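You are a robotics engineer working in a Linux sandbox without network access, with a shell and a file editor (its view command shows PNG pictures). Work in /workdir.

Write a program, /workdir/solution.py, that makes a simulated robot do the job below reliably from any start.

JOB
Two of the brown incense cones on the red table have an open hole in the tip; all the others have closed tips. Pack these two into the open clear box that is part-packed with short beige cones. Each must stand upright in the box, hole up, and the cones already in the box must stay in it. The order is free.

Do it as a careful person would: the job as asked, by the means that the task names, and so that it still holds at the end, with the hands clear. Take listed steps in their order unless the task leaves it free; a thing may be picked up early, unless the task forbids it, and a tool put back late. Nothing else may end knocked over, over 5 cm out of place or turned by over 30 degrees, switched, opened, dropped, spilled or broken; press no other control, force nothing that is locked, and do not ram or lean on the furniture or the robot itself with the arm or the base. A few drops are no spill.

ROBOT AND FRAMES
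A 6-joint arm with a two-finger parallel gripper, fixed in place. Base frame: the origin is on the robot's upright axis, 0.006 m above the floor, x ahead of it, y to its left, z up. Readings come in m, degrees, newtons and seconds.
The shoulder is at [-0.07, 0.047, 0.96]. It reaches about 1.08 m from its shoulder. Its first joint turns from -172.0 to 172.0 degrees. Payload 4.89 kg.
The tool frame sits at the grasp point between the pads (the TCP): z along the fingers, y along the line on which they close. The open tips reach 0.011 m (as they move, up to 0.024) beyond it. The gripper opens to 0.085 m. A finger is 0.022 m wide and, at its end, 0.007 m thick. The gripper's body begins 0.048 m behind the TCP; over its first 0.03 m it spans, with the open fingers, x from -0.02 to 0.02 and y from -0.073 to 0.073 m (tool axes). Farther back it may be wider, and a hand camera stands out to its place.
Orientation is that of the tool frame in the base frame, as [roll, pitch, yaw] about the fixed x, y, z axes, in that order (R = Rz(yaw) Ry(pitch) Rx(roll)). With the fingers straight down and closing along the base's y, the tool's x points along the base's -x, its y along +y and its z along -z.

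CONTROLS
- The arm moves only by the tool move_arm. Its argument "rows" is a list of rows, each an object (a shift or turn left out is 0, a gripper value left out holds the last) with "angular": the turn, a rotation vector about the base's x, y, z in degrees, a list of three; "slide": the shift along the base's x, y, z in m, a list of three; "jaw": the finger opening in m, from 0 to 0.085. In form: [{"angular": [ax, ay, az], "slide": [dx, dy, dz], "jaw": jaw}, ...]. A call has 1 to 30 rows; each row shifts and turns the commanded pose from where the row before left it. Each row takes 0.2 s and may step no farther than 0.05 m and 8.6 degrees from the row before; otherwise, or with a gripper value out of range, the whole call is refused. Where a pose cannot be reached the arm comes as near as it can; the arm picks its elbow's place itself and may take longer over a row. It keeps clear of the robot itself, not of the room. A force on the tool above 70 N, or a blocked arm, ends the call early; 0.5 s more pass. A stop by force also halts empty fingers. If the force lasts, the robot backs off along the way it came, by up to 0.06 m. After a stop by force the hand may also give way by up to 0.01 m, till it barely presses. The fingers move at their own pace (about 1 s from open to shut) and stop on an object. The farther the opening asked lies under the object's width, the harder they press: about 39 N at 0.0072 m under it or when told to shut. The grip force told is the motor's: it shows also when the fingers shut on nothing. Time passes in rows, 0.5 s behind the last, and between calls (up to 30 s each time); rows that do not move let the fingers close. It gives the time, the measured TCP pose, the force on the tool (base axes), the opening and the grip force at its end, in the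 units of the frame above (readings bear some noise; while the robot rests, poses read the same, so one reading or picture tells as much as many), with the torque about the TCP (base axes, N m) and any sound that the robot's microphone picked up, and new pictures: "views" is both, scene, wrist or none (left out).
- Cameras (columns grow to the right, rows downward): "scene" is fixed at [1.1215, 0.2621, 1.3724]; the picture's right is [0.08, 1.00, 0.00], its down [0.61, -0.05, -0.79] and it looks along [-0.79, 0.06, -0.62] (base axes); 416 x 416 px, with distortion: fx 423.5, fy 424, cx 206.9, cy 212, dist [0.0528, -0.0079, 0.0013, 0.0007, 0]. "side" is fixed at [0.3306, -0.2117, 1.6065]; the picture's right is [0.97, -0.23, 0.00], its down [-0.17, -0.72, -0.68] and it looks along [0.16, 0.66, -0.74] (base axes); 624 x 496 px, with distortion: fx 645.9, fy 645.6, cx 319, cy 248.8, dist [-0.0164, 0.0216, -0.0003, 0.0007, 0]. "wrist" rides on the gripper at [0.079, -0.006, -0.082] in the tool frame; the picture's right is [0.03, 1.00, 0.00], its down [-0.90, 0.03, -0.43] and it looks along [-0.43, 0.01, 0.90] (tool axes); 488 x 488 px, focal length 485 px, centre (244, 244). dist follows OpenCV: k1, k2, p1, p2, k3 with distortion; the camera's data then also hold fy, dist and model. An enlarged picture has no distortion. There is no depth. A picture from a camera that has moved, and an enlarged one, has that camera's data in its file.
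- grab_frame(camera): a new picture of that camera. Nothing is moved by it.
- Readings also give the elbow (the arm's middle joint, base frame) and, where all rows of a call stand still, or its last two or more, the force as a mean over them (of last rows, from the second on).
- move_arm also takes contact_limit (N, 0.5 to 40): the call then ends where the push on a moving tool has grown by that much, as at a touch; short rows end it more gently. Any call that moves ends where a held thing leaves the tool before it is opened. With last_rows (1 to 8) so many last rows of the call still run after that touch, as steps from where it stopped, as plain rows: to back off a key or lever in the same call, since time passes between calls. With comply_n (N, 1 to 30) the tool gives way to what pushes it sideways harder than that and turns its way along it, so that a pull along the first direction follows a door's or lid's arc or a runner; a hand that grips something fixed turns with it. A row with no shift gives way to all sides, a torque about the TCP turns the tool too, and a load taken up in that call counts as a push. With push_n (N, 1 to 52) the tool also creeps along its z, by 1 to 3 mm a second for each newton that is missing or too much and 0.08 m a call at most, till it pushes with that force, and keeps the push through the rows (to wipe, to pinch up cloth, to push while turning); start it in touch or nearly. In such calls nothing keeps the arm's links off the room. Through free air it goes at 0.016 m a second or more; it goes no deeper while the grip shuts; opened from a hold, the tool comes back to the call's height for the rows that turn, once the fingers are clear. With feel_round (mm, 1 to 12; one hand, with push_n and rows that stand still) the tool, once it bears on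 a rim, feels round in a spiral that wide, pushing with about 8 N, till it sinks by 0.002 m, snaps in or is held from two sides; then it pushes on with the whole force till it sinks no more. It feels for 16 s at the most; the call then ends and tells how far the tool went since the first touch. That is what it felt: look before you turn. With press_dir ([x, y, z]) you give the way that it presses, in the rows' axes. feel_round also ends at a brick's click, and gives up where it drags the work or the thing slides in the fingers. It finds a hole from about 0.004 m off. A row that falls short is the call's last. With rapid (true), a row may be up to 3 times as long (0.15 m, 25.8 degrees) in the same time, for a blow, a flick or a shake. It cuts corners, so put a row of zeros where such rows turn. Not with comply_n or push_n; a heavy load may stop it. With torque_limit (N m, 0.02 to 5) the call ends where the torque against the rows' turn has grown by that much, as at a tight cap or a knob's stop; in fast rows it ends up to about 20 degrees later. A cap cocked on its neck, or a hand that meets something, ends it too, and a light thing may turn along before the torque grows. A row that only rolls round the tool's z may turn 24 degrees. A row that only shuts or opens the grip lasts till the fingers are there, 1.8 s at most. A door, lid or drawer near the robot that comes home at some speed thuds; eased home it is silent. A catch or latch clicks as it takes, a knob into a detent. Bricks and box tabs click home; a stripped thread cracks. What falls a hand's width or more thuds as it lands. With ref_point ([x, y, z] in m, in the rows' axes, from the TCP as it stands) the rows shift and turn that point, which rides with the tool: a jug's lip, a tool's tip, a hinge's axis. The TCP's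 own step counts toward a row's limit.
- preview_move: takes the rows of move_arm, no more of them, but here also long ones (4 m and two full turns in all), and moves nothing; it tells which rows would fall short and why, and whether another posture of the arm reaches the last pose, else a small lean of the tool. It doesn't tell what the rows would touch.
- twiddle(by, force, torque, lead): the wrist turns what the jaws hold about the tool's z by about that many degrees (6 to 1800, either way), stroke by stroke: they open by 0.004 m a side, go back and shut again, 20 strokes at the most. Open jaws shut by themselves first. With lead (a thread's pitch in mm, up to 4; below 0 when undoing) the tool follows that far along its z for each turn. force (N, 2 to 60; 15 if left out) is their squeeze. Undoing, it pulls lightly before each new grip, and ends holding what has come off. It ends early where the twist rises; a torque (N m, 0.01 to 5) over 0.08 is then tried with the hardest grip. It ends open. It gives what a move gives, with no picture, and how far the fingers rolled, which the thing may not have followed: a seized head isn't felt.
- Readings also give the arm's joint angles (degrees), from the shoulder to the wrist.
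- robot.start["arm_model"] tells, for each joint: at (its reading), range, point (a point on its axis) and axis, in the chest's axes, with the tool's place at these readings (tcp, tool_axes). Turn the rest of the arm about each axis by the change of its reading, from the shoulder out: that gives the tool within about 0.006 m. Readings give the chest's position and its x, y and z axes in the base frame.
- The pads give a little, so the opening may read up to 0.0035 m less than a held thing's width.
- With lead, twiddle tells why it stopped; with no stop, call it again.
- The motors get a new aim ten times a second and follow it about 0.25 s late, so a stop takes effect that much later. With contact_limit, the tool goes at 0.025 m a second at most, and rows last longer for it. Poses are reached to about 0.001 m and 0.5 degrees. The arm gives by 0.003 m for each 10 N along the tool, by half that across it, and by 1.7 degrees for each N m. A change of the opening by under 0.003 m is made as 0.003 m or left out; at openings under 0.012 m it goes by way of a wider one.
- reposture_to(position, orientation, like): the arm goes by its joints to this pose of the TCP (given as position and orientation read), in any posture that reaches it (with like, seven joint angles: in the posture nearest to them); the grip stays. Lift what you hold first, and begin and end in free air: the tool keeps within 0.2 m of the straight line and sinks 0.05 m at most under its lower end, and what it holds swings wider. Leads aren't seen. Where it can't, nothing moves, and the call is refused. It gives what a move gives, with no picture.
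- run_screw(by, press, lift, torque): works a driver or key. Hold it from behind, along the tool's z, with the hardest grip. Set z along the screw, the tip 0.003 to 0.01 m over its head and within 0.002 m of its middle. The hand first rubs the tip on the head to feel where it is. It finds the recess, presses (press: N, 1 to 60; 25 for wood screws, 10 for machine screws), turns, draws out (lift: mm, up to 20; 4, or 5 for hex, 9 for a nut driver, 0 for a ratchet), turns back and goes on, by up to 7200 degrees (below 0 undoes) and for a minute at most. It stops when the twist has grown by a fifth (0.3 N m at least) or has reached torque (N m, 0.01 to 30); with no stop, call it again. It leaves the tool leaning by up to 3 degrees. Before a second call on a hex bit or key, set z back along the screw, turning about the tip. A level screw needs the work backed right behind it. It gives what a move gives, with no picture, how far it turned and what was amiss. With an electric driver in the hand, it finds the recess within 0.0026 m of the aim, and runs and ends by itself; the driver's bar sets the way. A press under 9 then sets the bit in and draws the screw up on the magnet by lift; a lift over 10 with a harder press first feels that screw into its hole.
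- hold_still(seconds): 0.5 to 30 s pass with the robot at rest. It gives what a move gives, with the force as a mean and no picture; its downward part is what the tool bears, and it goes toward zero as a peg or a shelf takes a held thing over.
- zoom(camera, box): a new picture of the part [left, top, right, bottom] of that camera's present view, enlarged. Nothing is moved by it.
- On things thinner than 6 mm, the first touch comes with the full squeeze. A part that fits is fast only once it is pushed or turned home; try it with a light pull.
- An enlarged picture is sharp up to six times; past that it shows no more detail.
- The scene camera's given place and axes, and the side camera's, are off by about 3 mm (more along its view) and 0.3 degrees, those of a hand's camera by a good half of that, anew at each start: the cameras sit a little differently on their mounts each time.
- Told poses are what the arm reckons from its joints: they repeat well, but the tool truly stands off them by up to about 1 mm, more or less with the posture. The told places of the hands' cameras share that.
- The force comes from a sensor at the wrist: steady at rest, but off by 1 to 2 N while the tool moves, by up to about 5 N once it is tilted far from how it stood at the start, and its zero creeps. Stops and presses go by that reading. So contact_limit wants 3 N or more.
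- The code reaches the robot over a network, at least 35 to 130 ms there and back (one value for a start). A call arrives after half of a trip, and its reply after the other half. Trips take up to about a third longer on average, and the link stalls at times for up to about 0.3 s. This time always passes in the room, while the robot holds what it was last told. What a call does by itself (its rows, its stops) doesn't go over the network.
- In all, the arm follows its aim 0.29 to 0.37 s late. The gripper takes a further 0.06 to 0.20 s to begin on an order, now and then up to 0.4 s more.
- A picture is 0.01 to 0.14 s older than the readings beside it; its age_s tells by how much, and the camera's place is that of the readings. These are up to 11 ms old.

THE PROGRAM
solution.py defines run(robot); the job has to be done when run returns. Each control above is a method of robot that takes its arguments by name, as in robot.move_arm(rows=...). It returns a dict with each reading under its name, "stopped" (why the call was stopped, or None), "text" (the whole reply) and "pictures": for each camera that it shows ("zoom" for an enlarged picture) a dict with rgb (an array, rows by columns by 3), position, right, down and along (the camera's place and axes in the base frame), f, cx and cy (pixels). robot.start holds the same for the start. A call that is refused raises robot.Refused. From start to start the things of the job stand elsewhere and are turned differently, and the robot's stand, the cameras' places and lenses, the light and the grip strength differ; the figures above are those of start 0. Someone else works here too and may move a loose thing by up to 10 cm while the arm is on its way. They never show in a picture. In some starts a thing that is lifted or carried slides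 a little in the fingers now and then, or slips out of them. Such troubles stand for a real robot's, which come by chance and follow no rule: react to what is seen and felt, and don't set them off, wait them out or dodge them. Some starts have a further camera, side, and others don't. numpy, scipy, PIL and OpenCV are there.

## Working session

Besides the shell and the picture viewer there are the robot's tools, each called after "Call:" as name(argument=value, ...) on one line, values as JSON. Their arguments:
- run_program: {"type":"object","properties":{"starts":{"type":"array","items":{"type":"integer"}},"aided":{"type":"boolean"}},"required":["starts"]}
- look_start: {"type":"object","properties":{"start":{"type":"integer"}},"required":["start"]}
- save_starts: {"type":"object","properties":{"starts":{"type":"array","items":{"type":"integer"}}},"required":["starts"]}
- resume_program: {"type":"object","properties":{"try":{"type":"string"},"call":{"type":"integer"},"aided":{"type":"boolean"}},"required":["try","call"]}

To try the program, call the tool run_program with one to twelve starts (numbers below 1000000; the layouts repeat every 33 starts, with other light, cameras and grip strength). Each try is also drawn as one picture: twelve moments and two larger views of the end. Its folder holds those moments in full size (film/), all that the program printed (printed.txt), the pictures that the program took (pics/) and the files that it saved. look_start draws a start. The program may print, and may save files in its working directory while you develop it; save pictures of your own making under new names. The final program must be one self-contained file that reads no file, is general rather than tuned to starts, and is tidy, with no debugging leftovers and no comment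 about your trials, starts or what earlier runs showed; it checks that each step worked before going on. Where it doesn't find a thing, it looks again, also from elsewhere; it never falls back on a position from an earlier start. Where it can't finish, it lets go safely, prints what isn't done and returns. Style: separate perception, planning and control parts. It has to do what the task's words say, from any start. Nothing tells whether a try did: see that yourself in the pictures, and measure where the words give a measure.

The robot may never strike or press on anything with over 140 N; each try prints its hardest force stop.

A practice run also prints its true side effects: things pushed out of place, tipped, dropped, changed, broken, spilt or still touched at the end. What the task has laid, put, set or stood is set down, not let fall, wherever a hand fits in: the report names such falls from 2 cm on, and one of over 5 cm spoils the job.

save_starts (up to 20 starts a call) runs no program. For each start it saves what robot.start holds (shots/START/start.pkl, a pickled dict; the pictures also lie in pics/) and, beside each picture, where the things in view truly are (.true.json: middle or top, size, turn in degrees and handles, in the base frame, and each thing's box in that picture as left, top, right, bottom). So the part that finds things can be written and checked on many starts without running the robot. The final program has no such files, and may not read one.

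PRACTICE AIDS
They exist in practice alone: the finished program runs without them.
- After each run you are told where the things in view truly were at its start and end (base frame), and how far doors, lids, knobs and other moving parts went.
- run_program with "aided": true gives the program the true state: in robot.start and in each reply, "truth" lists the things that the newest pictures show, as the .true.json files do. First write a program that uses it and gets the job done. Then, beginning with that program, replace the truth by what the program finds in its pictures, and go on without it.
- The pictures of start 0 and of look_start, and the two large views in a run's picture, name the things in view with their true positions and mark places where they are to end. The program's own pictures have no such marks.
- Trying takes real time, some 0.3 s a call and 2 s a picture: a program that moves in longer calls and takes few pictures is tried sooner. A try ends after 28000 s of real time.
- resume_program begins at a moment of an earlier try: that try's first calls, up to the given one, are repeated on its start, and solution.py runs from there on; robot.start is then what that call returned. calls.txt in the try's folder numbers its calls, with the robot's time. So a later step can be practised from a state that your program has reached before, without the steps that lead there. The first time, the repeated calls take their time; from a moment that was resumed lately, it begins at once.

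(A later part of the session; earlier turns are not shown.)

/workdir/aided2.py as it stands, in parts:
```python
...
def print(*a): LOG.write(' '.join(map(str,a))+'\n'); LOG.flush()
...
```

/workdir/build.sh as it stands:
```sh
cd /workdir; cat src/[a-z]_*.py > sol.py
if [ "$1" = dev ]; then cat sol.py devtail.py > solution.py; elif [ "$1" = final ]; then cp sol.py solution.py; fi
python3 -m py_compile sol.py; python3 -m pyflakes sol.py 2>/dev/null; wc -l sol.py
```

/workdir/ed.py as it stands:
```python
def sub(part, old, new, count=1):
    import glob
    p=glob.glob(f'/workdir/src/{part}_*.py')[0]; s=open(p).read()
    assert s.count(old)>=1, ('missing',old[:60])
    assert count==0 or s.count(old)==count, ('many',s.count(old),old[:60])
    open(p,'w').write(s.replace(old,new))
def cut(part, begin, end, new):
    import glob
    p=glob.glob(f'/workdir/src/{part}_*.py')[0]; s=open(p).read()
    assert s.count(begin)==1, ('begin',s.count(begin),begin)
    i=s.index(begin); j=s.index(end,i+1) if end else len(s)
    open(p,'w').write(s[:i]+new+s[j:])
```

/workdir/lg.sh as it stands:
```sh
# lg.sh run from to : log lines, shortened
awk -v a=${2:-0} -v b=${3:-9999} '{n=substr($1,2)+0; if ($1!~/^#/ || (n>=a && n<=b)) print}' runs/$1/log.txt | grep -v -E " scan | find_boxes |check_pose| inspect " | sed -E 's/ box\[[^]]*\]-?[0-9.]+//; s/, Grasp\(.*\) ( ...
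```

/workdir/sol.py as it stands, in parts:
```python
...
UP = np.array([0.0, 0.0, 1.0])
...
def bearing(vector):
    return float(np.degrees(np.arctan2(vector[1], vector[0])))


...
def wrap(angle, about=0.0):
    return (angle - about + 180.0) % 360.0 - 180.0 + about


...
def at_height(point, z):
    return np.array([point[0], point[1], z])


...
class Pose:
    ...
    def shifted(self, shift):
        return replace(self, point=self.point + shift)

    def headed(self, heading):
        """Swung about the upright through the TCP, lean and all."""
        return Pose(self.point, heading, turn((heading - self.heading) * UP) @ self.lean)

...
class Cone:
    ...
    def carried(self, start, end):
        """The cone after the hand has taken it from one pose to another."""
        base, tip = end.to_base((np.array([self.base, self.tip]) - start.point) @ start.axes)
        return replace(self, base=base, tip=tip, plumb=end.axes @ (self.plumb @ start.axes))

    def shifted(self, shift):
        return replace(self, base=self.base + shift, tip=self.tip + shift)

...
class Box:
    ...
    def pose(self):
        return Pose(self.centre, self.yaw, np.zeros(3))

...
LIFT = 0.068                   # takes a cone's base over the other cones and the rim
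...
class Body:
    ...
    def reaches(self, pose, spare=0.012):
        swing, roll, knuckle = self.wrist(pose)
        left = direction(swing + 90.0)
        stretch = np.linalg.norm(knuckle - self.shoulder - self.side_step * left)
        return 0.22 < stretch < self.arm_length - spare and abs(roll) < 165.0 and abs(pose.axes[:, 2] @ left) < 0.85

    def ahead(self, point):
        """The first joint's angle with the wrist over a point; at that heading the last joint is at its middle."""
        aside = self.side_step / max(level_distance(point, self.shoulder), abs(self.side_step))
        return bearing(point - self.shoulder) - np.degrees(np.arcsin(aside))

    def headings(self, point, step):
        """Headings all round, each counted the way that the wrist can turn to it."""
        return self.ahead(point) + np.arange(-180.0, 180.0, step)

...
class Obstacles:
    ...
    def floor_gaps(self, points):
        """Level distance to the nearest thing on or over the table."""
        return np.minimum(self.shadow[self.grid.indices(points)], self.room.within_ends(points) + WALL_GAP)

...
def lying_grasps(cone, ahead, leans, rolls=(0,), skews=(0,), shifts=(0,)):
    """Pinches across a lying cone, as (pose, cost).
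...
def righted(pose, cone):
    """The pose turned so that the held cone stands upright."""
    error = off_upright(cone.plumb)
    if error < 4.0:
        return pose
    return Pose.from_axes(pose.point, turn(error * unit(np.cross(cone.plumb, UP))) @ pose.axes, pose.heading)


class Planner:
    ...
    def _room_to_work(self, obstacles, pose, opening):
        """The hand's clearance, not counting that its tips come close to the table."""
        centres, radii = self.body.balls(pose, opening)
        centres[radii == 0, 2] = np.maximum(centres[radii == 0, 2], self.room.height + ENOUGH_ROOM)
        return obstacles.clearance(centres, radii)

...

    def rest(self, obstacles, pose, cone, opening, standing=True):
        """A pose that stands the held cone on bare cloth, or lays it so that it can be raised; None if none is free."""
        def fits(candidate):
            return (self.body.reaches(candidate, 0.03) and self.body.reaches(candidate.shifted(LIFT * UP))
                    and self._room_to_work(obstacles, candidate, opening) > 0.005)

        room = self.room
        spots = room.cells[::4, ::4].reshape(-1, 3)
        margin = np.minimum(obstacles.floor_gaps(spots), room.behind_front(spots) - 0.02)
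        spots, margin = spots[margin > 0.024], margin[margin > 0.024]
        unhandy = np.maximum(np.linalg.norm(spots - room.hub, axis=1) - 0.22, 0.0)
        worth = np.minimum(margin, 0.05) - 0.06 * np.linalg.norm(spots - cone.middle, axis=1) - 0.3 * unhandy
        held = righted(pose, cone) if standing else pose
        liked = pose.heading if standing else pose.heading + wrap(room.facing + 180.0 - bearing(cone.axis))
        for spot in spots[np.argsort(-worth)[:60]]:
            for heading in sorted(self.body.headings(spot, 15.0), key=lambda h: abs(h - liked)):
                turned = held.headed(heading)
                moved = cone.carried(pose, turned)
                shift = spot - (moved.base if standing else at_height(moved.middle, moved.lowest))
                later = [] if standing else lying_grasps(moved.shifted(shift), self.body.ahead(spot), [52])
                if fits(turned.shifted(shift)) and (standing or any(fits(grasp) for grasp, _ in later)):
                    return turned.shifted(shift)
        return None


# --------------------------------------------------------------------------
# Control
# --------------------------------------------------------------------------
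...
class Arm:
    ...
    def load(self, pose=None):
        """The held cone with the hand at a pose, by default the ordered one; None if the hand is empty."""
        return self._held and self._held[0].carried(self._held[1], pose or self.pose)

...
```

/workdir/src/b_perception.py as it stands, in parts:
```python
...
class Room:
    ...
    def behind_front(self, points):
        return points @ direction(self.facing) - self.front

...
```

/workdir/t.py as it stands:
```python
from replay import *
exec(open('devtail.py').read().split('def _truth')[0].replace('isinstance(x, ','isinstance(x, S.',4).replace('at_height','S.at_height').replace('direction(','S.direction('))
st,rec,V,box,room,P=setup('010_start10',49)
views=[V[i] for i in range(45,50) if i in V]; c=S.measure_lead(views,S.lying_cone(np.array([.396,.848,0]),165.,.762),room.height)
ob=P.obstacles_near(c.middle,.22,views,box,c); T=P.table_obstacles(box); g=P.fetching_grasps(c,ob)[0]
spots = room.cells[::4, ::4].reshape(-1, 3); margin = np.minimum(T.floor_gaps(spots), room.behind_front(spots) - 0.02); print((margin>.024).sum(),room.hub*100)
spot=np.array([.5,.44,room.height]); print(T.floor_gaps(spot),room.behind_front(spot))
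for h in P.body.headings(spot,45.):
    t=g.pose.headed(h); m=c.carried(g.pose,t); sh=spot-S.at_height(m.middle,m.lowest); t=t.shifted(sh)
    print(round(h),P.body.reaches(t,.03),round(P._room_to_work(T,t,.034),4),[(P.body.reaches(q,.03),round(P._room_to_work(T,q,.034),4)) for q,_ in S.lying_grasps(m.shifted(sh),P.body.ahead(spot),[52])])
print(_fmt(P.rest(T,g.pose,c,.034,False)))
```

View /workdir/start0/pics/000_side.png

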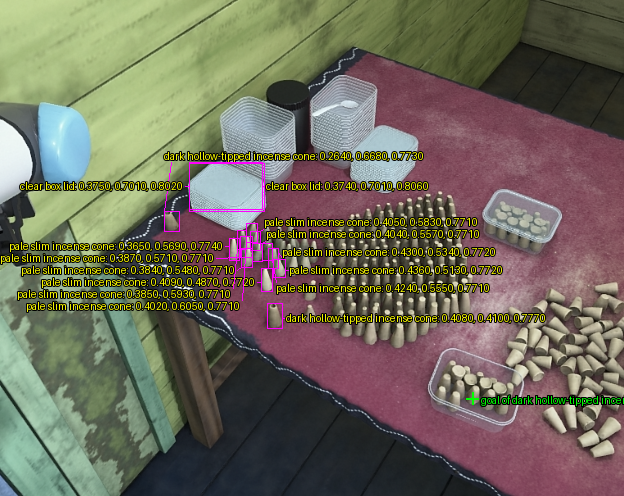

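```bash
cd /workdir && python3 - <<'E'
from ed import *
cut('c','    def rest(self, obstacles',None,'''    def rest(self, obstacles, pose, cone, opening, standing=True):
        """A pose that stands the held cone on bare cloth, or lays it so that it can be raised; None if none is free."""
        def fits(candidate):
            return (self.body.reaches(candidate, 0.03) and self.body.reaches(candidate.shifted(LIFT * UP))
                    and self._room_to_work(obstacles, candidate, opening) > needed)

        room = self.room
        spots = room.cells[::4, ::4].reshape(-1, 3)
        margin = np.minimum(obstacles.floor_gaps(spots), room.behind_front(spots) - 0.02)
        spots, margin = spots[margin > 0.024], margin[margin > 0.024]
        unhandy = np.maximum(np.linalg.norm(spots - room.hub, axis=1) - 0.22, 0.0)
        worth = np.minimum(margin, 0.05) - 0.06 * np.linalg.norm(spots - cone.middle, axis=1) - 0.3 * unhandy
        held = righted(pose, cone) if standing else pose
        liked = pose.heading if standing else pose.heading + wrap(room.facing + 180.0 - bearing(cone.axis))
        # The coarse map and the hand's margins both overstate, so a slight overlap will do if need be.
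        for needed, spot in product((0.005, -0.005), spots[np.argsort(-worth)[:40]]):
            for heading in sorted(self.body.headings(spot, 15.0), key=lambda h: abs(h - liked)):
                turned = held.headed(heading)
                moved = cone.carried(pose, turned)
                shift = spot - (moved.base if standing else at_height(moved.middle, moved.lowest))
                later = [] if standing else lying_grasps(moved.shifted(shift), self.body.ahead(spot), [52])
                if fits(turned.shifted(shift)) and (standing or any(fits(grasp) for grasp, _ in later)):
                    return turned.shifted(shift)
        return None


''')
E
sh build.sh dev && time python3 t.py | tail -2
```

```text
1757 sol.py
168 True 0.007 [(np.True_, -0.008), (np.False_, -0.0184)]
Pose([342, 632, 790] h=40 tilt=42/-0)
real	0m4.381s
user	0m3.845s
sys	0m0.729s
```

Call:
run_program(starts=[10,20,8,13,19,26], aided=true)

```text
start 10: the program ran to its end; ended at 457 s after 176 calls; force stops 0; side effects: cone dark tipped; cone dark on the floor; cone dark was dropped, not set down; picture: runs/014_start10/film.png
truly, at the start (base frame, m): dark hollow-tipped incense cone middle [0.37, 0.583, 0.782], turned -33.0 degrees; open box top [0.644, 0.376, 0.764], turned -50.0 degrees; dark hollow-tipped incense cone middle [0.455, 0.85, 0.785], turned 149.0 degrees; short incense cone middle [0.672, 0.343, 0.781], turned -50.0 degrees; short incense cone middle [0.658, 0.359, 0.781], turned -51.0 degrees; short incense cone middle [0.612, 0.378, 0.781], turned -50.0 degrees; short incense cone middle [0.675, 0.36, 0.781], turned -50.0 degrees; part-packed cone box middle [0.644, 0.376, 0.784], turned -50.0 degrees; short incense cone middle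 [0.661, 0.376, 0.781], turned -50.0 degrees; short incense cone middle [0.645, 0.377, 0.779], turned -50.0 degrees; short incense cone middle [0.689, 0.358, 0.781], turned -50.0 degrees; short incense cone middle [0.601, 0.395, 0.778], turned -50.0 degrees; short incense cone middle [0.648, 0.392, 0.778], turned -50.0 degrees; short incense cone middle [0.678, 0.376, 0.778], turned -50.0 degrees; short incense cone middle [0.635, 0.408, 0.785], turned -49.0 degrees; short incense cone middle [0.617, 0.41, 0.779], turned -50.0 degrees
truly, at the end (base frame, m): dark hollow-tipped incense cone middle [0.641, 0.336, 0.784], turned -50.0 degrees; open box top [0.644, 0.376, 0.764], turned -50.0 degrees; dark hollow-tipped incense cone middle [0.218, 0.528, 0.01], turned -9.0 degrees; clear box lid middle [0.295, 0.845, 0.815], turned -39.0 degrees; clear box lid middle [0.295, 0.845, 0.811], turned -38.0 degrees; clear box lid middle [0.295, 0.845, 0.807], turned -38.0 degrees; clear box lid middle [0.294, 0.845, 0.803], turned -38.0 degrees; clear box lid middle [0.295, 0.845, 0.799], turned -38.0 degrees; pale slim incense cone middle [0.319, 0.739, 0.78], turned -39.0 degrees; pale slim incense cone middle [0.335, 0.753, 0.78], turned -39.0 degrees; pale slim incense cone middle [0.303, 0.712, 0.783], turned -39.0 degrees; pale slim incense cone middle [0.324, 0.717, 0.78], turned -39.0 degrees; pale slim incense cone middle [0.341, 0.732, 0.78], turned -39.0 degrees; clear box lid middle [0.295, 0.845, 0.795], turned -38.0 degrees; pale slim incense cone middle [0.361, 0.749, 0.78], turned -39.0 degrees; pale slim incense cone middle [0.362, 0.728, 0.78], turned -39.0 degrees
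Setback: the cone is not where it was.
Setback: the cone has slipped out of the fingers.
Setback: the cone has slipped out of the fingers.
Setback: the cone has slipped out of the fingers.
Setback: the arm was stopped on its way.
Setback: the cone has slipped out of the fingers.
Not done: 1 of 2 hollow cones are packed; there is no room to grasp what is left.

start 20: the program ran to its end; ended at 144 s after 55 calls; force stops 0; side effects: none; picture: runs/014_start20/film.png
truly, at the start (base frame, m): dark hollow-tipped incense cone middle [0.205, 0.578, 0.786], turned 140.0 degrees; open box top [0.598, 0.337, 0.768], turned -28.0 degrees; dark hollow-tipped incense cone middle [0.311, 0.509, 0.789], turned 171.0 degrees; mottled tan incense cone middle [0.399, 0.428, 0.782], turned -22.0 degrees; mottled tan incense cone middle [0.377, 0.497, 0.782], turned -89.0 degrees; mottled tan incense cone middle [0.43, 0.511, 0.787], turned -40.0 degrees; mottled tan incense cone middle [0.413, 0.526, 0.782], turned -40.0 degrees; pale slim incense cone middle [0.352, 0.567, 0.784], turned -53.0 degrees; mottled tan incense cone middle [0.46, 0.471, 0.782], turned -40.0 degrees; mottled tan incense cone middle [0.448, 0.497, 0.782], turned -40.0 degrees; mottled tan incense cone middle [0.406, 0.554, 0.782], turned -59.0 degrees; mottled tan incense cone middle [0.474, 0.453, 0.787], turned -40.0 degrees; mottled tan incense cone middle [0.434, 0.535, 0.782], turned -40.0 degrees; mottled tan incense cone middle [0.45, 0.52, 0.782], turned -40.0 degrees; mottled tan incense cone middle [0.469, 0.491, 0.782], turned -40.0 degrees; mottled tan incense cone middle [0.483, 0.475, 0.787], turned -40.0 degrees
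truly, at the end (base frame, m): dark hollow-tipped incense cone middle [0.613, 0.304, 0.788], turned -55.0 degrees; open box top [0.598, 0.337, 0.768], turned -28.0 degrees; dark hollow-tipped incense cone middle [0.588, 0.315, 0.791], turned 0.0 degrees; short incense cone middle [0.578, 0.364, 0.788], turned -27.0 degrees; short incense cone middle [0.568, 0.327, 0.784], turned -28.0 degrees; short incense cone middle [0.615, 0.344, 0.784], turned -28.0 degrees; part-packed cone box middle [0.598, 0.337, 0.788], turned -28.0 degrees; short incense cone middle [0.596, 0.354, 0.782], turned -28.0 degrees; short incense cone middle [0.551, 0.339, 0.782], turned -28.0 degrees; short incense cone middle [0.58, 0.347, 0.781], turned -27.0 degrees; short incense cone middle [0.599, 0.338, 0.783], turned -27.0 degrees; short incense cone middle [0.561, 0.359, 0.782], turned -28.0 degrees; short incense cone middle [0.633, 0.335, 0.784], turned -29.0 degrees; short incense cone middle [0.618, 0.328, 0.785], turned -29.0 degrees; short incense cone middle [0.593, 0.369, 0.784], turned -28.0 degrees; short incense cone middle [0.573, 0.378, 0.785], turned -27.0 degrees
Both hollow cones stand in the box, hole up.

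start 8: the program ran to its end; ended at 352 s after 137 calls; force stops 0; side effects: none; picture: runs/014_start8/film.png
truly, at the start (base frame, m): dark hollow-tipped incense cone middle [0.341, 0.545, 0.785], turned 177.0 degrees; open box top [0.623, 0.234, 0.767], turned -44.0 degrees; dark hollow-tipped incense cone middle [0.282, 0.649, 0.788], turned 7.0 degrees; short incense cone middle [0.655, 0.204, 0.784], turned -44.0 degrees; short incense cone middle [0.591, 0.232, 0.783], turned -44.0 degrees; short incense cone middle [0.64, 0.219, 0.784], turned -44.0 degrees; short incense cone middle [0.656, 0.222, 0.783], turned -44.0 degrees; part-packed cone box middle [0.623, 0.234, 0.787], turned -44.0 degrees; short incense cone middle [0.641, 0.236, 0.783], turned -44.0 degrees; short incense cone middle [0.624, 0.235, 0.782], turned -43.0 degrees; short incense cone middle [0.578, 0.249, 0.781], turned -44.0 degrees; short incense cone middle [0.625, 0.251, 0.781], turned -44.0 degrees; short incense cone middle [0.671, 0.221, 0.783], turned -44.0 degrees; short incense cone middle [0.608, 0.249, 0.781], turned -43.0 degrees; short incense cone middle [0.611, 0.265, 0.788], turned -43.0 degrees; short incense cone middle [0.73, 0.154, 0.772], turned -79.0 degrees
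truly, at the end (base frame, m): dark hollow-tipped incense cone middle [0.632, 0.196, 0.787], turned 114.0 degrees; open box top [0.623, 0.234, 0.767], turned -44.0 degrees; dark hollow-tipped incense cone middle [0.604, 0.214, 0.79], turned -40.0 degrees; short incense cone middle [0.611, 0.265, 0.787], turned -42.0 degrees; short incense cone middle [0.609, 0.28, 0.784], turned -43.0 degrees; short incense cone middle [0.625, 0.251, 0.781], turned -44.0 degrees; short incense cone middle [0.626, 0.266, 0.783], turned -44.0 degrees; short incense cone middle [0.641, 0.236, 0.783], turned -44.0 degrees; short incense cone middle [0.593, 0.265, 0.781], turned -44.0 degrees; short incense cone middle [0.642, 0.252, 0.781], turned -44.0 degrees; mottled tan incense cone middle [0.631, 0.369, 0.786], turned -50.0 degrees; short incense cone middle [0.608, 0.248, 0.781], turned -43.0 degrees; part-packed cone box middle [0.623, 0.234, 0.787], turned -44.0 degrees; mottled tan incense cone middle [0.587, 0.355, 0.786], turned -50.0 degrees; mottled tan incense cone middle [0.61, 0.361, 0.781], turned -50.0 degrees; mottled tan incense cone middle [0.651, 0.373, 0.786], turned -50.0 degrees
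Setback: the cone has slipped out of the fingers.
Setback: the cone has slipped out of the fingers.
Setback: the arm was stopped on its way.
Setback: the cone has slipped out of the fingers.
Both hollow cones stand in the box, hole up.

start 13: the program ran to its end; ended at 155 s after 54 calls; force stops 0; side effects: none; picture: runs/014_start13/film.png
truly, at the start (base frame, m): dark hollow-tipped incense cone middle [0.467, 0.823, 0.773], turned -119.0 degrees; open box top [0.637, 0.369, 0.755], turned -53.0 degrees; dark hollow-tipped incense cone middle [0.254, 0.725, 0.776], turned -136.0 degrees; pale slim incense cone middle [0.277, 0.649, 0.771], turned -80.0 degrees; pale slim incense cone middle [0.32, 0.645, 0.771], turned -42.0 degrees; pale slim incense cone middle [0.298, 0.688, 0.773], turned -41.0 degrees; pale slim incense cone middle [0.32, 0.692, 0.771], turned -41.0 degrees; pale slim incense cone middle [0.345, 0.66, 0.771], turned -41.0 degrees; pale slim incense cone middle [0.37, 0.616, 0.772], turned -71.0 degrees; pale slim incense cone middle [0.315, 0.714, 0.771], turned -41.0 degrees; pale slim incense cone middle [0.375, 0.64, 0.771], turned -41.0 degrees; pale slim incense cone middle [0.366, 0.661, 0.771], turned -41.0 degrees; pale slim incense cone middle [0.359, 0.681, 0.771], turned -41.0 degrees; pale slim incense cone middle [0.337, 0.707, 0.771], turned -41.0 degrees; pale slim incense cone middle [0.332, 0.728, 0.771], turned -41.0 degrees; pale slim incense cone middle [0.358, 0.702, 0.771], turned -41.0 degrees
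truly, at the end (base frame, m): dark hollow-tipped incense cone middle [0.639, 0.328, 0.775], turned 14.0 degrees; open box top [0.637, 0.369, 0.755], turned -53.0 degrees; dark hollow-tipped incense cone middle [0.621, 0.353, 0.778], turned -14.0 degrees; short incense cone middle [0.606, 0.373, 0.771], turned -53.0 degrees; short incense cone middle [0.63, 0.402, 0.775], turned -51.0 degrees; short incense cone middle [0.596, 0.391, 0.769], turned -53.0 degrees; part-packed cone box middle [0.637, 0.369, 0.775], turned -53.0 degrees; short incense cone middle [0.655, 0.369, 0.771], turned -53.0 degrees; short incense cone middle [0.642, 0.386, 0.769], turned -53.0 degrees; short incense cone middle [0.625, 0.386, 0.769], turned -51.0 degrees; short incense cone middle [0.639, 0.37, 0.77], turned -52.0 degrees; short incense cone middle [0.652, 0.352, 0.772], turned -53.0 degrees; short incense cone middle [0.613, 0.405, 0.769], turned -53.0 degrees; short incense cone middle [0.668, 0.353, 0.771], turned -52.0 degrees; short incense cone middle [0.665, 0.336, 0.771], turned -53.0 degrees; short incense cone middle [0.646, 0.401, 0.771], turned -53.0 degrees
Both hollow cones stand in the box, hole up.

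start 19: the program ran to its end; ended at 132 s after 54 calls; force stops 0; side effects: none; picture: runs/014_start19/film.png
truly, at the start (base frame, m): dark hollow-tipped incense cone middle [0.318, 0.579, 0.772], turned 11.0 degrees; open box top [0.672, 0.27, 0.754], turned -47.0 degrees; dark hollow-tipped incense cone middle [0.291, 0.63, 0.775], turned -174.0 degrees; pale slim incense cone middle [0.344, 0.621, 0.772], turned -57.0 degrees; pale slim incense cone middle [0.373, 0.563, 0.77], turned -35.0 degrees; pale slim incense cone middle [0.32, 0.677, 0.77], turned -69.0 degrees; pale slim incense cone middle [0.372, 0.613, 0.77], turned -44.0 degrees; pale slim incense cone middle [0.373, 0.636, 0.77], turned -44.0 degrees; pale slim incense cone middle [0.391, 0.623, 0.77], turned -44.0 degrees; pale slim incense cone middle [0.391, 0.649, 0.77], turned -44.0 degrees; pale slim incense cone middle [0.427, 0.553, 0.773], turned -63.0 degrees; pale slim incense cone middle [0.425, 0.58, 0.77], turned -44.0 degrees; pale slim incense cone middle [0.418, 0.601, 0.77], turned -44.0 degrees; pale slim incense cone middle [0.411, 0.622, 0.77], turned -44.0 degrees; pale slim incense cone middle [0.387, 0.671, 0.77], turned -44.0 degrees
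truly, at the end (base frame, m): dark hollow-tipped incense cone middle [0.676, 0.233, 0.774], turned 0.0 degrees; open box top [0.672, 0.27, 0.754], turned -47.0 degrees; dark hollow-tipped incense cone middle [0.655, 0.252, 0.777], turned 155.0 degrees; short incense cone middle [0.661, 0.302, 0.774], turned -45.0 degrees; short incense cone middle [0.675, 0.287, 0.768], turned -47.0 degrees; short incense cone middle [0.69, 0.271, 0.77], turned -47.0 degrees; short incense cone middle [0.677, 0.302, 0.77], turned -47.0 degrees; short incense cone middle [0.661, 0.317, 0.771], turned -46.0 degrees; short incense cone middle [0.704, 0.256, 0.77], turned -47.0 degrees; short incense cone middle [0.692, 0.287, 0.768], turned -47.0 degrees; part-packed cone box middle [0.672, 0.27, 0.774], turned -47.0 degrees; short incense cone middle [0.706, 0.272, 0.767], turned -47.0 degrees; short incense cone middle [0.644, 0.303, 0.768], turned -47.0 degrees; short incense cone middle [0.658, 0.286, 0.767], turned -46.0 degrees; short incense cone middle [0.673, 0.271, 0.769], turned -46.0 degrees; short incense cone middle [0.688, 0.254, 0.771], turned -47.0 degrees
Both hollow cones stand in the box, hole up.

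start 26: the program ran to its end; ended at 253 s after 90 calls; force stops 0; side effects: cone dark tipped; spoon was pushed out of place; cone dark was dropped, not set down; picture: runs/014_start26/film.png
truly, at the start (base frame, m): dark hollow-tipped incense cone middle [0.574, 0.693, 0.786], turned 75.0 degrees; open box top [0.656, 0.255, 0.768], turned -56.0 degrees; dark hollow-tipped incense cone middle [0.563, 0.76, 0.789], turned -34.0 degrees; mottled tan incense cone middle [0.552, 0.386, 0.788], turned -49.0 degrees; mottled tan incense cone middle [0.518, 0.409, 0.782], turned -49.0 degrees; mottled tan incense cone middle [0.54, 0.406, 0.783], turned -49.0 degrees; mottled tan incense cone middle [0.563, 0.406, 0.788], turned -49.0 degrees; mottled tan incense cone middle [0.577, 0.388, 0.785], turned -49.0 degrees; mottled tan incense cone middle [0.591, 0.369, 0.784], turned -49.0 degrees; mottled tan incense cone middle [0.51, 0.429, 0.782], turned -49.0 degrees; mottled tan incense cone middle [0.599, 0.391, 0.787], turned -49.0 degrees; mottled tan incense cone middle [0.552, 0.425, 0.782], turned -49.0 degrees; mottled tan incense cone middle [0.532, 0.434, 0.782], turned -49.0 degrees; mottled tan incense cone middle [0.585, 0.409, 0.783], turned -49.0 degrees; mottled tan incense cone middle [0.615, 0.374, 0.788], turned -49.0 degrees; mottled tan incense cone middle [0.517, 0.451, 0.788], turned -49.0 degrees
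truly, at the end (base frame, m): dark hollow-tipped incense cone middle [0.656, 0.218, 0.788], turned 6.0 degrees; open box top [0.656, 0.255, 0.768], turned -56.0 degrees; dark hollow-tipped incense cone middle [0.569, 0.787, 0.775], turned 122.0 degrees; empty clear box middle [0.471, 0.827, 0.881], turned -48.0 degrees; empty clear box middle [0.471, 0.827, 0.874], turned -48.0 degrees; empty clear box middle [0.471, 0.827, 0.867], turned -48.0 degrees; empty clear box middle [0.471, 0.827, 0.86], turned -48.0 degrees; empty clear box middle [0.471, 0.827, 0.853], turned -48.0 degrees; empty clear box middle [0.471, 0.827, 0.846], turned -48.0 degrees; black canister lid middle [0.547, 0.898, 0.908], turned -49.0 degrees; empty clear box middle [0.471, 0.827, 0.838], turned -48.0 degrees; empty clear box middle [0.471, 0.827, 0.831], turned -48.0 degrees; empty clear box middle [0.471, 0.827, 0.824], turned -48.0 degrees; empty clear box middle [0.471, 0.827, 0.817], turned -48.0 degrees; empty clear box middle [0.471, 0.827, 0.81], turned -48.0 degrees; empty clear box middle [0.471, 0.827, 0.803], turned -48.0 degrees
Setback: the cone is not where it was.
Setback: the cone has slipped out of the fingers.
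Setback: the cone has slipped out of the fingers.
Not done: 1 of 2 hollow cones are packed; there is no room to grasp what is left.
```

```bash
cd /workdir && sh lg.sh 014_start26 0 999 200
```

```text
#8 fit_box -> [Box([656.7,255.5,768.0] -55.6 0.997),[0.969,0.885,0.979,1.0,1.0,0.927,0.948]] TRUE [563,760,789]t0 [574,693,786]t0
#13 standing_cone -> Cone(b=[574.3,694.1,766.4] d=[-3.2,1.8,38.3] r=11.9/7.2) TRUE [563,760,789]t0 [574,693,786]t0
#22 standing_cone -> Cone(b=[562.7,760.4,766.7] d=[0.7,0.5,44.0] r=11.7/6.5) TRUE [563,760,789]t0 [574,693,786]t0
#22 _fitting -> [Grasp(Pose([572,696,816] h=52 tilt=0/0) o=34 d=13.0) +1] 
#24 confirm_cone -> Cone(b=[574.2,694.4,766.5] d=[-3.6,1.6,38.2] r=11.9/7.2) TRUE [563,760,789]t0 [574,693,786]t0
#25 confirm_cone -> None TRUE [511,714,786]t0 [563,760,789]t0
#28 find_lying_cones -> [[Cone(b=[520.5,704.3,777.8] d=[-27.6,32.9,-5.6] r=11.8/6.2),0.4356]] 
#28 recover [the cone is not where it was] -> None 
#32 standing_cone -> Cone(b=[511.6,714.9,766.5] d=[-3.2,1.9,38.4] r=11.8/6.9) TRUE [511,714,786]t0 [563,760,789]t0
#37 standing_cone -> Cone(b=[563.0,760.4,766.7] d=[0.6,0.3,44.0] r=11.5/6.4) TRUE [511,714,786]t0 [563,760,789]t0
#37 _fitting -> [Grasp(Pose([510,711,816] h=101 tilt=-16/0) o=33 d=13.0) +93] 
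#40 confirm_cone -> Cone(b=[510.9,714.9,766.5] d=[-3.4,1.8,38.4] r=11.9/7.1) TRUE [511,714,786]t0 [563,760,789]t0
#41 confirm_cone -> Cone(b=[510.8,715.1,766.5] d=[-3.5,1.6,38.3] r=11.9/7.1) TRUE [511,714,786]t0 [563,760,789]t0
#42 confirm_cone -> Cone(b=[510.8,715.2,766.5] d=[-3.7,1.6,38.3] r=12.0/6.9) TRUE [511,714,786]t0 [563,760,789]t0
#43 t 125.4 [0.5101,0.714,0.815] jaw 0.013663960880596501 w 0.0176 5.5 F [0.1,1.1,0.8] []
#44 slot -> [Pose([653,218,817] h=34 tilt=-16/0),0.0011] 
#45 held_cone [Cone(b=[636.4,298.2,836.0] d=[0.1,3.9,38.3] r=11.9/7.1),[0.636,0.301,0.86]] -> Cone(b=[636.4,298.9,836.1] d=[-0.5,4.1,38.3] r=11.8/6.9) TRUE [563,760,789]t0 [636,298,856]t0
#45 slot -> [Pose([655,217,816] h=34 tilt=-16/0),0.0004] 
#46 fit_box -> [Box([656.2,256.2,768.0] -55.8 0.997),[0.583]] TRUE [563,760,789]t0 [657,217,856]t0
#48 t 141.2 [0.6563,0.2183,0.8227] jaw None w 0.0176 5.1 F [1.0,0.5,2.0] row 5: touch
#49 t 142.7 [0.6562,0.2183,0.823] jaw 0.0211 w 0.0207 0.0 F [0.7,0.6,2.0] []
#55 fit_box -> [Box([656.7,255.4,768.0] -55.6 0.997),[0.969,1.0,1.0,0.979]] TRUE [563,760,789]t0 [656,218,788]t0
#55 standing_cone -> Cone(b=[656.7,218.1,768.6] d=[1.0,4.6,39.4] r=11.6/6.9) TRUE [563,760,789]t0 [656,218,788]t0
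#55 _fitting -> [Grasp(Pose([563,753,824] h=86 tilt=-24/-0) o=31 d=9.5) +29] 
#57 confirm_cone -> Cone(b=[562.5,760.9,766.8] d=[0.6,0.1,43.9] r=11.7/6.6) TRUE [563,760,789]t0 [656,218,788]t0
#58 confirm_cone -> Cone(b=[562.3,761.4,766.8] d=[0.6,0.0,43.9] r=12.0/6.5) TRUE [563,760,789]t0 [656,218,788]t0
#59 confirm_cone -> Cone(b=[562.5,761.7,766.8] d=[0.7,0.1,43.9] r=12.1/6.3) TRUE [563,760,789]t0 [656,218,788]t0
#60 t 171.9 [0.5611,0.7541,0.8242] jaw 0.011321130667865307 w 0.0143 4.1 F [0.7,0.7,1.8] []
#62 t 175.4 [0.5614,0.7536,0.8917] jaw 0.0185 w 0.0188 0.1 F [0.3,0.9,0.1] []
#65 find_lying_cones -> [[Cone(b=[584.5,773.6,777.8] d=[32.9,27.6,-5.6] r=11.8/6.2),0.7306]] 
#65 recover [the cone has slipped out of the fingers] -> None 
#70 lying_cone -> Cone(b=[583.2,772.3,777.9] d=[29.6,26.6,-3.6] r=12.4/7.4) TRUE [600,787,776]t97 [656,218,788]t0
#70 _fitting -> [] 
#70 _fitting -> [Grasp(Pose([599,777,799] h=50 tilt=-30/14) o=43 d=25.5) +7] 
#70 rest -> Pose([374,528,799] h=-59 tilt=-30/14) 
#72 confirm_cone -> Cone(b=[583.3,772.7,778.0] d=[29.6,26.4,-3.8] r=12.3/7.1) TRUE [600,787,776]t97 [656,218,788]t0
#73 confirm_cone -> Cone(b=[583.5,773.1,778.1] d=[29.6,26.2,-4.1] r=12.2/6.8) TRUE [600,787,776]t97 [656,218,788]t0
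#74 confirm_cone -> Cone(b=[583.3,773.9,778.3] d=[29.6,26.0,-4.5] r=12.1/6.6) TRUE [600,787,776]t97 [656,218,788]t0
#75 t 216.1 [0.6002,0.78,0.7964] jaw None w 0.0428 0.0 F [-0.3,1.5,2.0] row 5: touch
#77 t 223.4 [0.6,0.7775,0.7985] jaw 0.0165639566428986 w 0.0199 4.9 F [-0.2,1.1,1.8] []
#79 t 227.0 [0.5997,0.7772,0.8661] jaw 0.0255 w 0.0252 0.0 F [0.7,0.7,0.3] ['heard: thud']
#82 find_lying_cones -> [[Cone(b=[547.8,776.8,777.8] d=[37.2,21.5,-5.6] r=11.8/6.2),0.7535]] 
#82 recover [the cone has slipped out of the fingers] -> None 
#86 lying_cone -> Cone(b=[549.5,776.1,778.2] d=[37.7,23.0,-6.6] r=12.6/6.7) TRUE [569,787,775]t99 [656,218,788]t0
#86 _fitting -> [] 
#86 _fitting -> [] 
#90 _fitting -> [] 
#90 _fitting -> [] 
END 253.1 [569,787,775]t99 [656,218,788]t0
```

```bash
cd /workdir && sh lg.sh 014_start8 0 999 190 | grep -v confirm_cone
```

```text
#8 fit_box -> [Box([622.8,233.3,766.9] -43.9 0.998),[0.969,0.854,0.969,1.0,0.969,0.938,0.896]] TRUE [282,649,788]t0 [341,545,785]t0
#17 standing_cone -> Cone(b=[281.3,648.4,765.5] d=[0.1,0.8,43.5] r=11.8/6.7) TRUE [282,649,788]t0 [341,545,785]t0
#21 standing_cone -> Cone(b=[340.5,544.4,765.3] d=[-1.3,-3.7,37.5] r=12.1/7.3) TRUE [282,649,788]t0 [341,545,785]t0
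#21 _fitting -> [Grasp(Pose([339,541,814] h=58 tilt=0/0) o=34 d=13.5) +1] 
#26 t 68.0 [0.3412,0.5425,0.8142] jaw 0.013354137869686873 w 0.0165 20.4 F [0.5,-0.5,0.2] []
#27 slot -> [Pose([629,198,816] h=-134 tilt=0/0),0.0014] 
#28 t 74.6 [0.4527,0.4075,0.8836] jaw None w 0.0127 0.0 F [0.5,0.0,0.1] row 15: the held thing left the tool; the command []
#30 find_lying_cones -> [[Cone(b=[398.2,464.7,776.7] d=[-14.7,40.4,-5.6] r=11.8/6.2),0.7142],[Cone(b=[685.5,218.2,776.7] d=[-37.2,-21.5,-5.6] r=11.8/6.2),0.4517],[Cone(b=[384.7,629.6,776.7] 
#30 recover [the cone has slipped out of the fingers] -> None 
#34 lying_cone -> Cone(b=[396.8,466.4,775.5] d=[-11.2,37.4,-2.1] r=12.7/7.5) TRUE [282,649,788]t0 [390,485,775]t95
#34 _fitting -> [] 
#34 _fitting -> [Grasp(Pose([390,474,795] h=112 tilt=-41/-15) o=38 d=26.0) +2563] 
#34 rest -> Pose([448,374,797] h=151 tilt=-41/-15) 
#39 t 110.4 [0.3875,0.4784,0.7942] jaw None w 0.0387 0.1 F [0.3,0.6,0.6] row 5: touch
#41 t 113.6 [0.3887,0.4784,0.7951] jaw 0.016973356644317882 w 0.0195 20.0 F [0.2,0.5,0.3] []
#42 t 115.2 [0.3902,0.4738,0.857] jaw None w 0.0168 0.1 F [0.5,0.4,0.3] row 6: the held thing left the tool; the commande []
#46 find_lying_cones -> [[Cone(b=[286.4,635.3,776.7] d=[-14.7,40.4,-5.6] r=11.8/6.2),0.7361],[Cone(b=[417.8,470.8,776.7] d=[-7.5,42.3,-5.6] r=11.8/6.2),0.6718]] 
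#46 recover [the cone has slipped out of the fingers] -> None 
#50 lying_cone -> Cone(b=[417.5,473.2,774.9] d=[-6.5,38.5,-3.0] r=12.3/7.3) TRUE [282,649,788]t0 [417,494,775]t96
#50 _fitting -> [] 
#50 _fitting -> [Grasp(Pose([411,493,792] h=64 tilt=-14/-0) o=59 d=29.0) +331] 
#50 rest -> Pose([365,497,794] h=195 tilt=-14/-0) 
#55 t 145.1 [0.4119,0.4943,0.7861] jaw None w 0.0592 0.1 F [0.2,-0.2,0.8] row 9: touch
#57 t 148.4 [0.4114,0.4947,0.7908] jaw 0.01862022438017536 w 0.0195 2.0 F [0.4,-0.7,1.7] row 5: the held thing left the tool; the commande []
#61 find_lying_cones -> [[Cone(b=[284.4,635.0,776.7] d=[-14.7,40.4,-5.6] r=11.8/6.2),0.7314],[Cone(b=[401.6,471.5,776.7] d=[14.7,40.4,-5.6] r=11.8/6.2),0.6820]] 
#61 recover [the arm was stopped on its way] -> None 
#65 lying_cone -> Cone(b=[401.9,472.4,776.0] d=[12.7,37.1,-1.7] r=12.2/7.3) TRUE [282,649,788]t0 [410,491,775]t94
#65 _fitting -> [] 
#65 _fitting -> [Grasp(Pose([410,497,791] h=59 tilt=0/0) o=42 d=24.5) +709] 
#65 rest -> Pose([422,412,792] h=-130 tilt=0/0) 
#70 t 177.9 [0.4117,0.4971,0.787] jaw None w 0.042 0.2 F [0.0,-0.1,0.1] row 8: touch
#72 t 180.9 [0.4107,0.4963,0.7893] jaw 0.01687003391999667 w 0.02 20.4 F [0.4,0.2,0.0] []
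#73 rest -> Pose([423,412,790] h=-130 tilt=0/0) 
#77 t 198.9 [0.4234,0.4128,0.7892] jaw None w 0.02 18.2 F [0.5,-0.1,0.4] row 19: touch
#84 lying_cone -> Cone(b=[438.9,433.2,775.9] d=[-23.0,-31.3,-2.4] r=12.3/7.2) TRUE [282,649,788]t0 [427,418,775]t94
#84 _fitting -> [Grasp(Pose([416,402,790] h=54 tilt=-52/0) o=35 d=18.5) +107] 
#84 rest -> Pose([370,495,802] h=118 tilt=42/0) 
#89 t 228.7 [0.4159,0.4004,0.7873] jaw None w 0.0355 0.2 F [0.9,-0.1,1.5] row 7: touch
#91 t 231.7 [0.417,0.4025,0.7887] jaw 0.01583585609169647 w 0.0187 20.5 F [1.1,0.1,0.5] []
#92 rest -> Pose([349,519,802] h=151 tilt=42/-0) 
#94 t 244.4 [0.3472,0.5192,0.8179] jaw None w 0.0155 0.1 F [1.0,-1.8,0.3] row 11: the held thing left the tool; the command []
#98 find_lying_cones -> [[Cone(b=[283.3,635.2,776.7] d=[-7.5,42.3,-5.6] r=11.8/6.2),0.6162],[Cone(b=[368.9,518.5,776.7] d=[40.4,14.7,-5.6] r=11.8/6.2),0.4650],[Cone(b=[496.7,498.9,776.7] d=[
#98 recover [the cone has slipped out of the fingers] -> None 
#102 standing_cone -> Cone(b=[379.8,522.7,765.4] d=[3.9,0.4,37.5] r=11.9/7.1) TRUE [282,649,788]t0 [380,523,785]t0
#102 _fitting -> [Grasp(Pose([383,523,814] h=46 tilt=0/0) o=34 d=13.5) +25] 
#107 t 274.0 [0.3846,0.5229,0.8144] jaw 0.013931853931661867 w 0.0173 20.1 F [0.1,0.1,0.5] []
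#108 slot -> [Pose([627,195,816] h=-134 tilt=0/0),0.0005] 
#110 held_cone [Cone(b=[631.6,195.8,836.8] d=[-4.1,-0.0,37.4] r=12.3/7.2),[0.629,0.196,0.861]] -> Cone(b=[631.6,195.4,837.3] d=[-4.4,0.5,37.4] r=12.3/7.1) TRUE [282,649,788]t0 [632,196,856]t
#110 slot -> [Pose([627,195,815] h=-134 tilt=0/0),0.0008] 
#111 fit_box -> [Box([622.5,233.9,766.9] -43.8 0.998),[0.719]] TRUE [282,649,788]t0 [632,196,856]t2
#113 t 293.8 [0.6283,0.1957,0.8161] jaw None w 0.0173 20.0 F [0.5,0.0,1.1] row 11: touch
#114 t 295.3 [0.6283,0.1957,0.8161] jaw 0.0208 w 0.0208 0.1 F [0.4,0.0,0.6] []
#120 fit_box -> [Box([622.7,233.5,766.9] -43.9 0.998),[0.958,0.99,1.0,0.969]] TRUE [282,649,788]t0 [632,196,787]t0
#120 standing_cone -> Cone(b=[631.3,196.0,767.3] d=[-3.6,0.5,39.9] r=11.7/6.8) TRUE [282,649,788]t0 [632,196,787]t0
#120 _fitting -> [Grasp(Pose([281,649,824] h=90 tilt=0/0) o=32 d=9.5) +43] 
#125 t 325.1 [0.2802,0.6506,0.8225] jaw 0.011741312285745459 w 0.0147 18.5 F [0.2,0.0,0.3] []
#126 slot -> [Pose([609,218,824] h=70 tilt=0/0),-0.0007] 
#127 held_cone [Cone(b=[646.8,257.7,833.3] d=[0.3,0.1,43.3] r=12.0/6.5),[0.647,0.258,0.866]] -> Cone(b=[647.5,257.8,832.7] d=[-0.2,-0.2,43.3] r=12.0/6.5) TRUE [632,196,787]t0 [647,257,855]t0
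#127 slot -> [Pose([605,214,824] h=46 tilt=0/0),-0.0005] 
#128 fit_box -> [Box([623.0,233.6,766.9] -43.8 0.998),[0.604]] TRUE [603,214,856]t0 [632,196,787]t0
#130 t 339.8 [0.6047,0.2157,0.8248] jaw None w 0.0145 16.7 F [0.7,0.1,1.1] row 9: touch
#131 t 341.3 [0.6047,0.2157,0.8248] jaw 0.018000000000000002 w 0.0185 0.2 F [0.3,0.0,0.8] []
#137 fit_box -> [Box([622.5,233.1,766.9] -43.9 0.998),[0.969,0.99,1.0,0.969]] TRUE [604,214,790]t0 [632,196,787]t0
#137 standing_cone -> Cone(b=[631.0,195.5,767.3] d=[-3.4,0.2,39.5] r=11.7/6.6) TRUE [604,214,790]t0 [632,196,787]t0
#137 standing_cone -> Cone(b=[602.9,213.5,767.5] d=[1.3,0.7,42.9] r=11.4/6.5) TRUE [604,214,790]t0 [632,196,787]t0
END 352.2 [604,214,790]t0 [632,196,787]t0
```

```bash
cd /workdir && cat > grips.py <<'E'
import pickle,glob,sys
for f in sorted(glob.glob('runs/*/rec.pkl')):
    if len(sys.argv)>1 and f[5:8]<sys.argv[1]: continue
    try: st,rec=pickle.load(open(f,'rb'))
    except Exception as e: print(f,'?'); continue
    out=[];held=None
    for i,(k,r) in enumerate(rec):
        j=k['rows'][0].get('jaw')
        if j is not None and r['gripper_force']>1.5 and j<r['gripper_width']:
            out.append(f"#{i+1} sq{(r['gripper_width']-j)*1e3:.1f} F{r['gripper_force']}"); held=r['time']
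        elif held and j is not None: out[-1]+=' ok'; held=None
        elif held and r['gripper_force']<1: out[-1]+=' LOST'; held=None
    print(f[5:-8],' | '.join(out))
E
python3 grips.py; grep -n -i "jaw" aided2.py | head -8; grep -h -i "grip" runs/006_start*/printed.txt | cut -c1-120 | head -30
```

```text
009_start0 #25 sq3.4 F17.2 ok
010_start0 #35 sq4.2 F18.5 ok | #53 sq3.8 F17.3 ok
010_start10 #22 sq3.1 F20.2 ok | #41 sq3.5 F17.1 LOST
010_start7 #24 sq3.2 F17.9 LOST | #37 sq3.5 F17.8 ok
011_start10 #22 sq2.6 F20.9 LOST
011_start20 #26 sq4.6 F16.8 LOST
011_start7 #24 sq3.0 F17.3 LOST | #47 sq3.2 F17.8 ok | #64 sq2.4 F19.8 ok | #81 sq3.0 F17.3 ok
014_start10 #33 sq2.4 F20.6 ok | #50 sq3.0 F18.7 LOST | #65 sq2.8 F20.5 LOST | #82 sq3.1 F16.9 LOST | #98 sq1.1 F3.2 ok | #113 sq3.7 F17.1 ok | #131 sq2.6 F21.1 LOST
014_start13 #22 sq3.3 F17.8 ok | #41 sq2.9 F18.2 ok
014_start19 #25 sq3.6 F18.0 ok | #42 sq3.3 F19.0 ok
014_start20 #24 sq4.0 F18.5 ok | #42 sq3.5 F17.7 ok
014_start26 #43 sq3.9 F5.5 ok | #60 sq3.0 F4.1 LOST | #77 sq3.3 F4.9 ok
014_start8 #26 sq3.1 F20.4 LOST | #41 sq2.5 F20.0 LOST | #57 sq0.9 F2.0 ok | #72 sq3.1 F20.4 ok | #91 sq2.9 F20.5 LOST | #107 sq3.4 F20.1 ok | #125 sq3.0 F18.5 ok
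11:    def go(s,p,R=None,jaw=None,step=0.045,views='none',settle=0,**kw):
18:        if jaw is not None: rows[0]['jaw']=jaw
58:            go('high',np.r_[G[:2]-R[:2,2]*0.12,G[2]+0.16],R,jaw=0.085)
62:            go('pre',G+[0,0,0.025],R,jaw=0.032,settle=4)
65:            go('grip',G,R,jaw=0.0,settle=5)
72:                print('## LOST',a.last['text']); go('lost',np.array(a.last['position'])+[0,0,0.1],jaw=0.085,settle=5); break
76:            go('open',np.array(a.last['position']),R2,jaw=a.last['gripper_width']+0.004,settle=4)
80:    go('end',b+[0,0,0.25]-R@cam,R,jaw=0.085)
```

View /workdir/runs/014_start26/film.png

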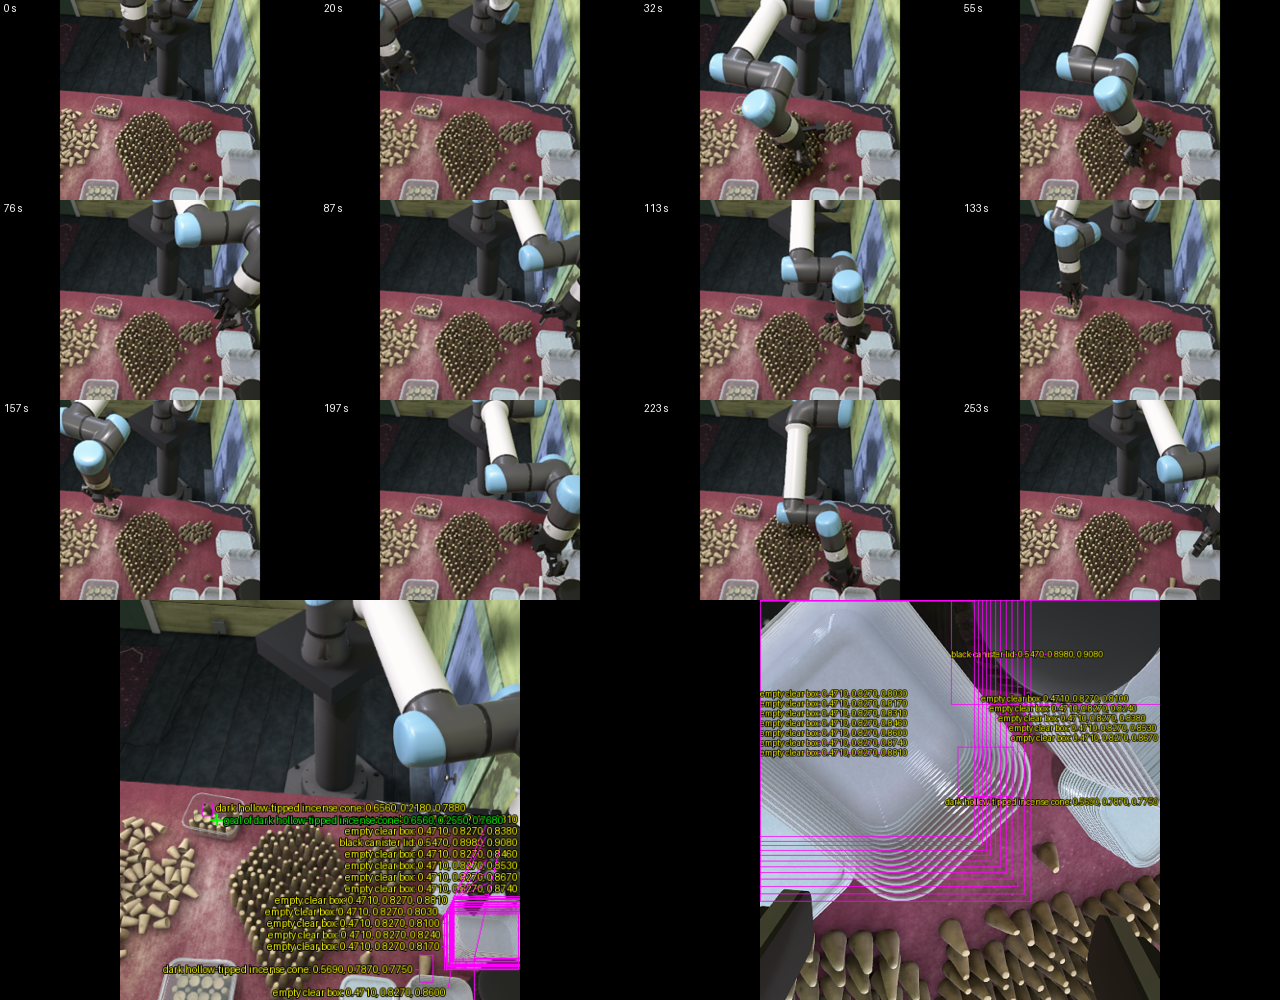

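```bash
cd /workdir && for d in runs/00[3-8]_start*; do echo $d $(grep -c LOST $d/printed.txt); grep -E "^(grip|lift|open|## LOST)" $d/printed.txt | cut -c1-110 | head -3; done 2>/dev/null | head -70; ls runs/014_start26 runs/014_start26/film; python3 - <<'E'
import pickle
st,rec=pickle.load(open('/workdir/runs/014_start26/rec.pkl','rb'))
for i in (42,43,44,59,60,61,76,77,78): k,r=rec[i]; print(i+1,len(k['rows']),k['rows'][0].get('jaw'),r['time'],r['gripper_width'],r['gripper_force'],r['stopped'])
print(rec[60][1]['text'])
last=None
for i,(k,r) in enumerate(rec):
    for t in r.get('truth') or []:
        if 'spoon' in t['name'] and t!=last:
            s=(t.get('centre'),t.get('yaw'),t.get('tilt'))
            if s!=last: print(i+1,t['name'],s,t['size']); last=s
E
```

```text
runs/003_start0 0
gripper_width: 0.0852
gripper_force: 0.1
runs/004_start0 0
runs/005_start0 0
runs/005_start2 0
runs/005_start5 0
runs/006_start1 0
runs/006_start10 0
runs/006_start12 0
runs/006_start18 0
runs/006_start20 0
runs/006_start25 0
runs/006_start4 0
runs/006_start7 0
runs/006_start8 0
runs/006_start9 0
runs/007_start10 0
grip 28.2 [0.4021, 0.5337, 0.8001] 0.0199 35.6 None [0.402, 0.535, 0.782] 1
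lift 31.1 [0.4025, 0.5341, 0.8695] 0.016 0.2 stopped in row 5: the held thing left th [0.434, 0.533, 0.773] 94
runs/008_start20 0
grip 24.9 [0.2056, 0.5786, 0.8044] 0.02 30.1 None [0.207, 0.579, 0.786] 1
lift 27.7 [0.2051, 0.5779, 0.8682] 0.0164 0.1 stopped in row 5: the held thing left th [0.205, 0.579, 0.786] 0
runs/014_start26:
calls.txt
film
film.png
log.txt
pics
printed.txt
rec.pkl
solution.py

runs/014_start26/film:
00_0s.png
01_20s.png
02_32s.png
03_55s.png
04_76s.png
05_87s.png
06_113s.png
07_133s.png
08_157s.png
09_197s.png
10_223s.png
11_253s.png
43 4 0.013663960880596501 125.4 0.0176 5.5 None
44 6 None 127.3 0.0176 5.5 None
45 17 None 133.0 0.0176 5.4 None
60 4 0.011321130667865307 171.9 0.0143 4.1 None
61 6 None 173.8 0.0115 0.1 None
62 3 0.0185 175.4 0.0188 0.1 None
77 4 0.0165639566428986 223.4 0.0199 4.9 None
78 6 None 225.3 0.0185 2.5 None
79 3 0.0255 227.0 0.0252 0.0 None
time: 173.8
position: [0.5614, 0.7535, 0.8916]
orientation: [-180.0, 24.0, -94.7]
ft_force: [0.2, 0.9, 0.3]
ft_torque: [-0.1, 0.02, 0.02]
gripper_width: 0.0115
gripper_force: 0.1
joint angles: [43.6, 54.0, 0.0, 55.1, 127.6, 74.3, -39.1]
elbow: [0.3041, 0.242, 1.2098]
joints allow a turn about the tool's z of: [210.0, -130.0]
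chest position: [-0.0002, 0.0001, 0.9602]
chest axes: [[1.0, 0.0, 0.0], [0.0, 1.0, 0.0], [0.0, 0.0, 1.0]]
10 white plastic spoon ([0.627, 0.836, 0.886], -141.0, 18) [0.135, 0.028, 0.017]
```

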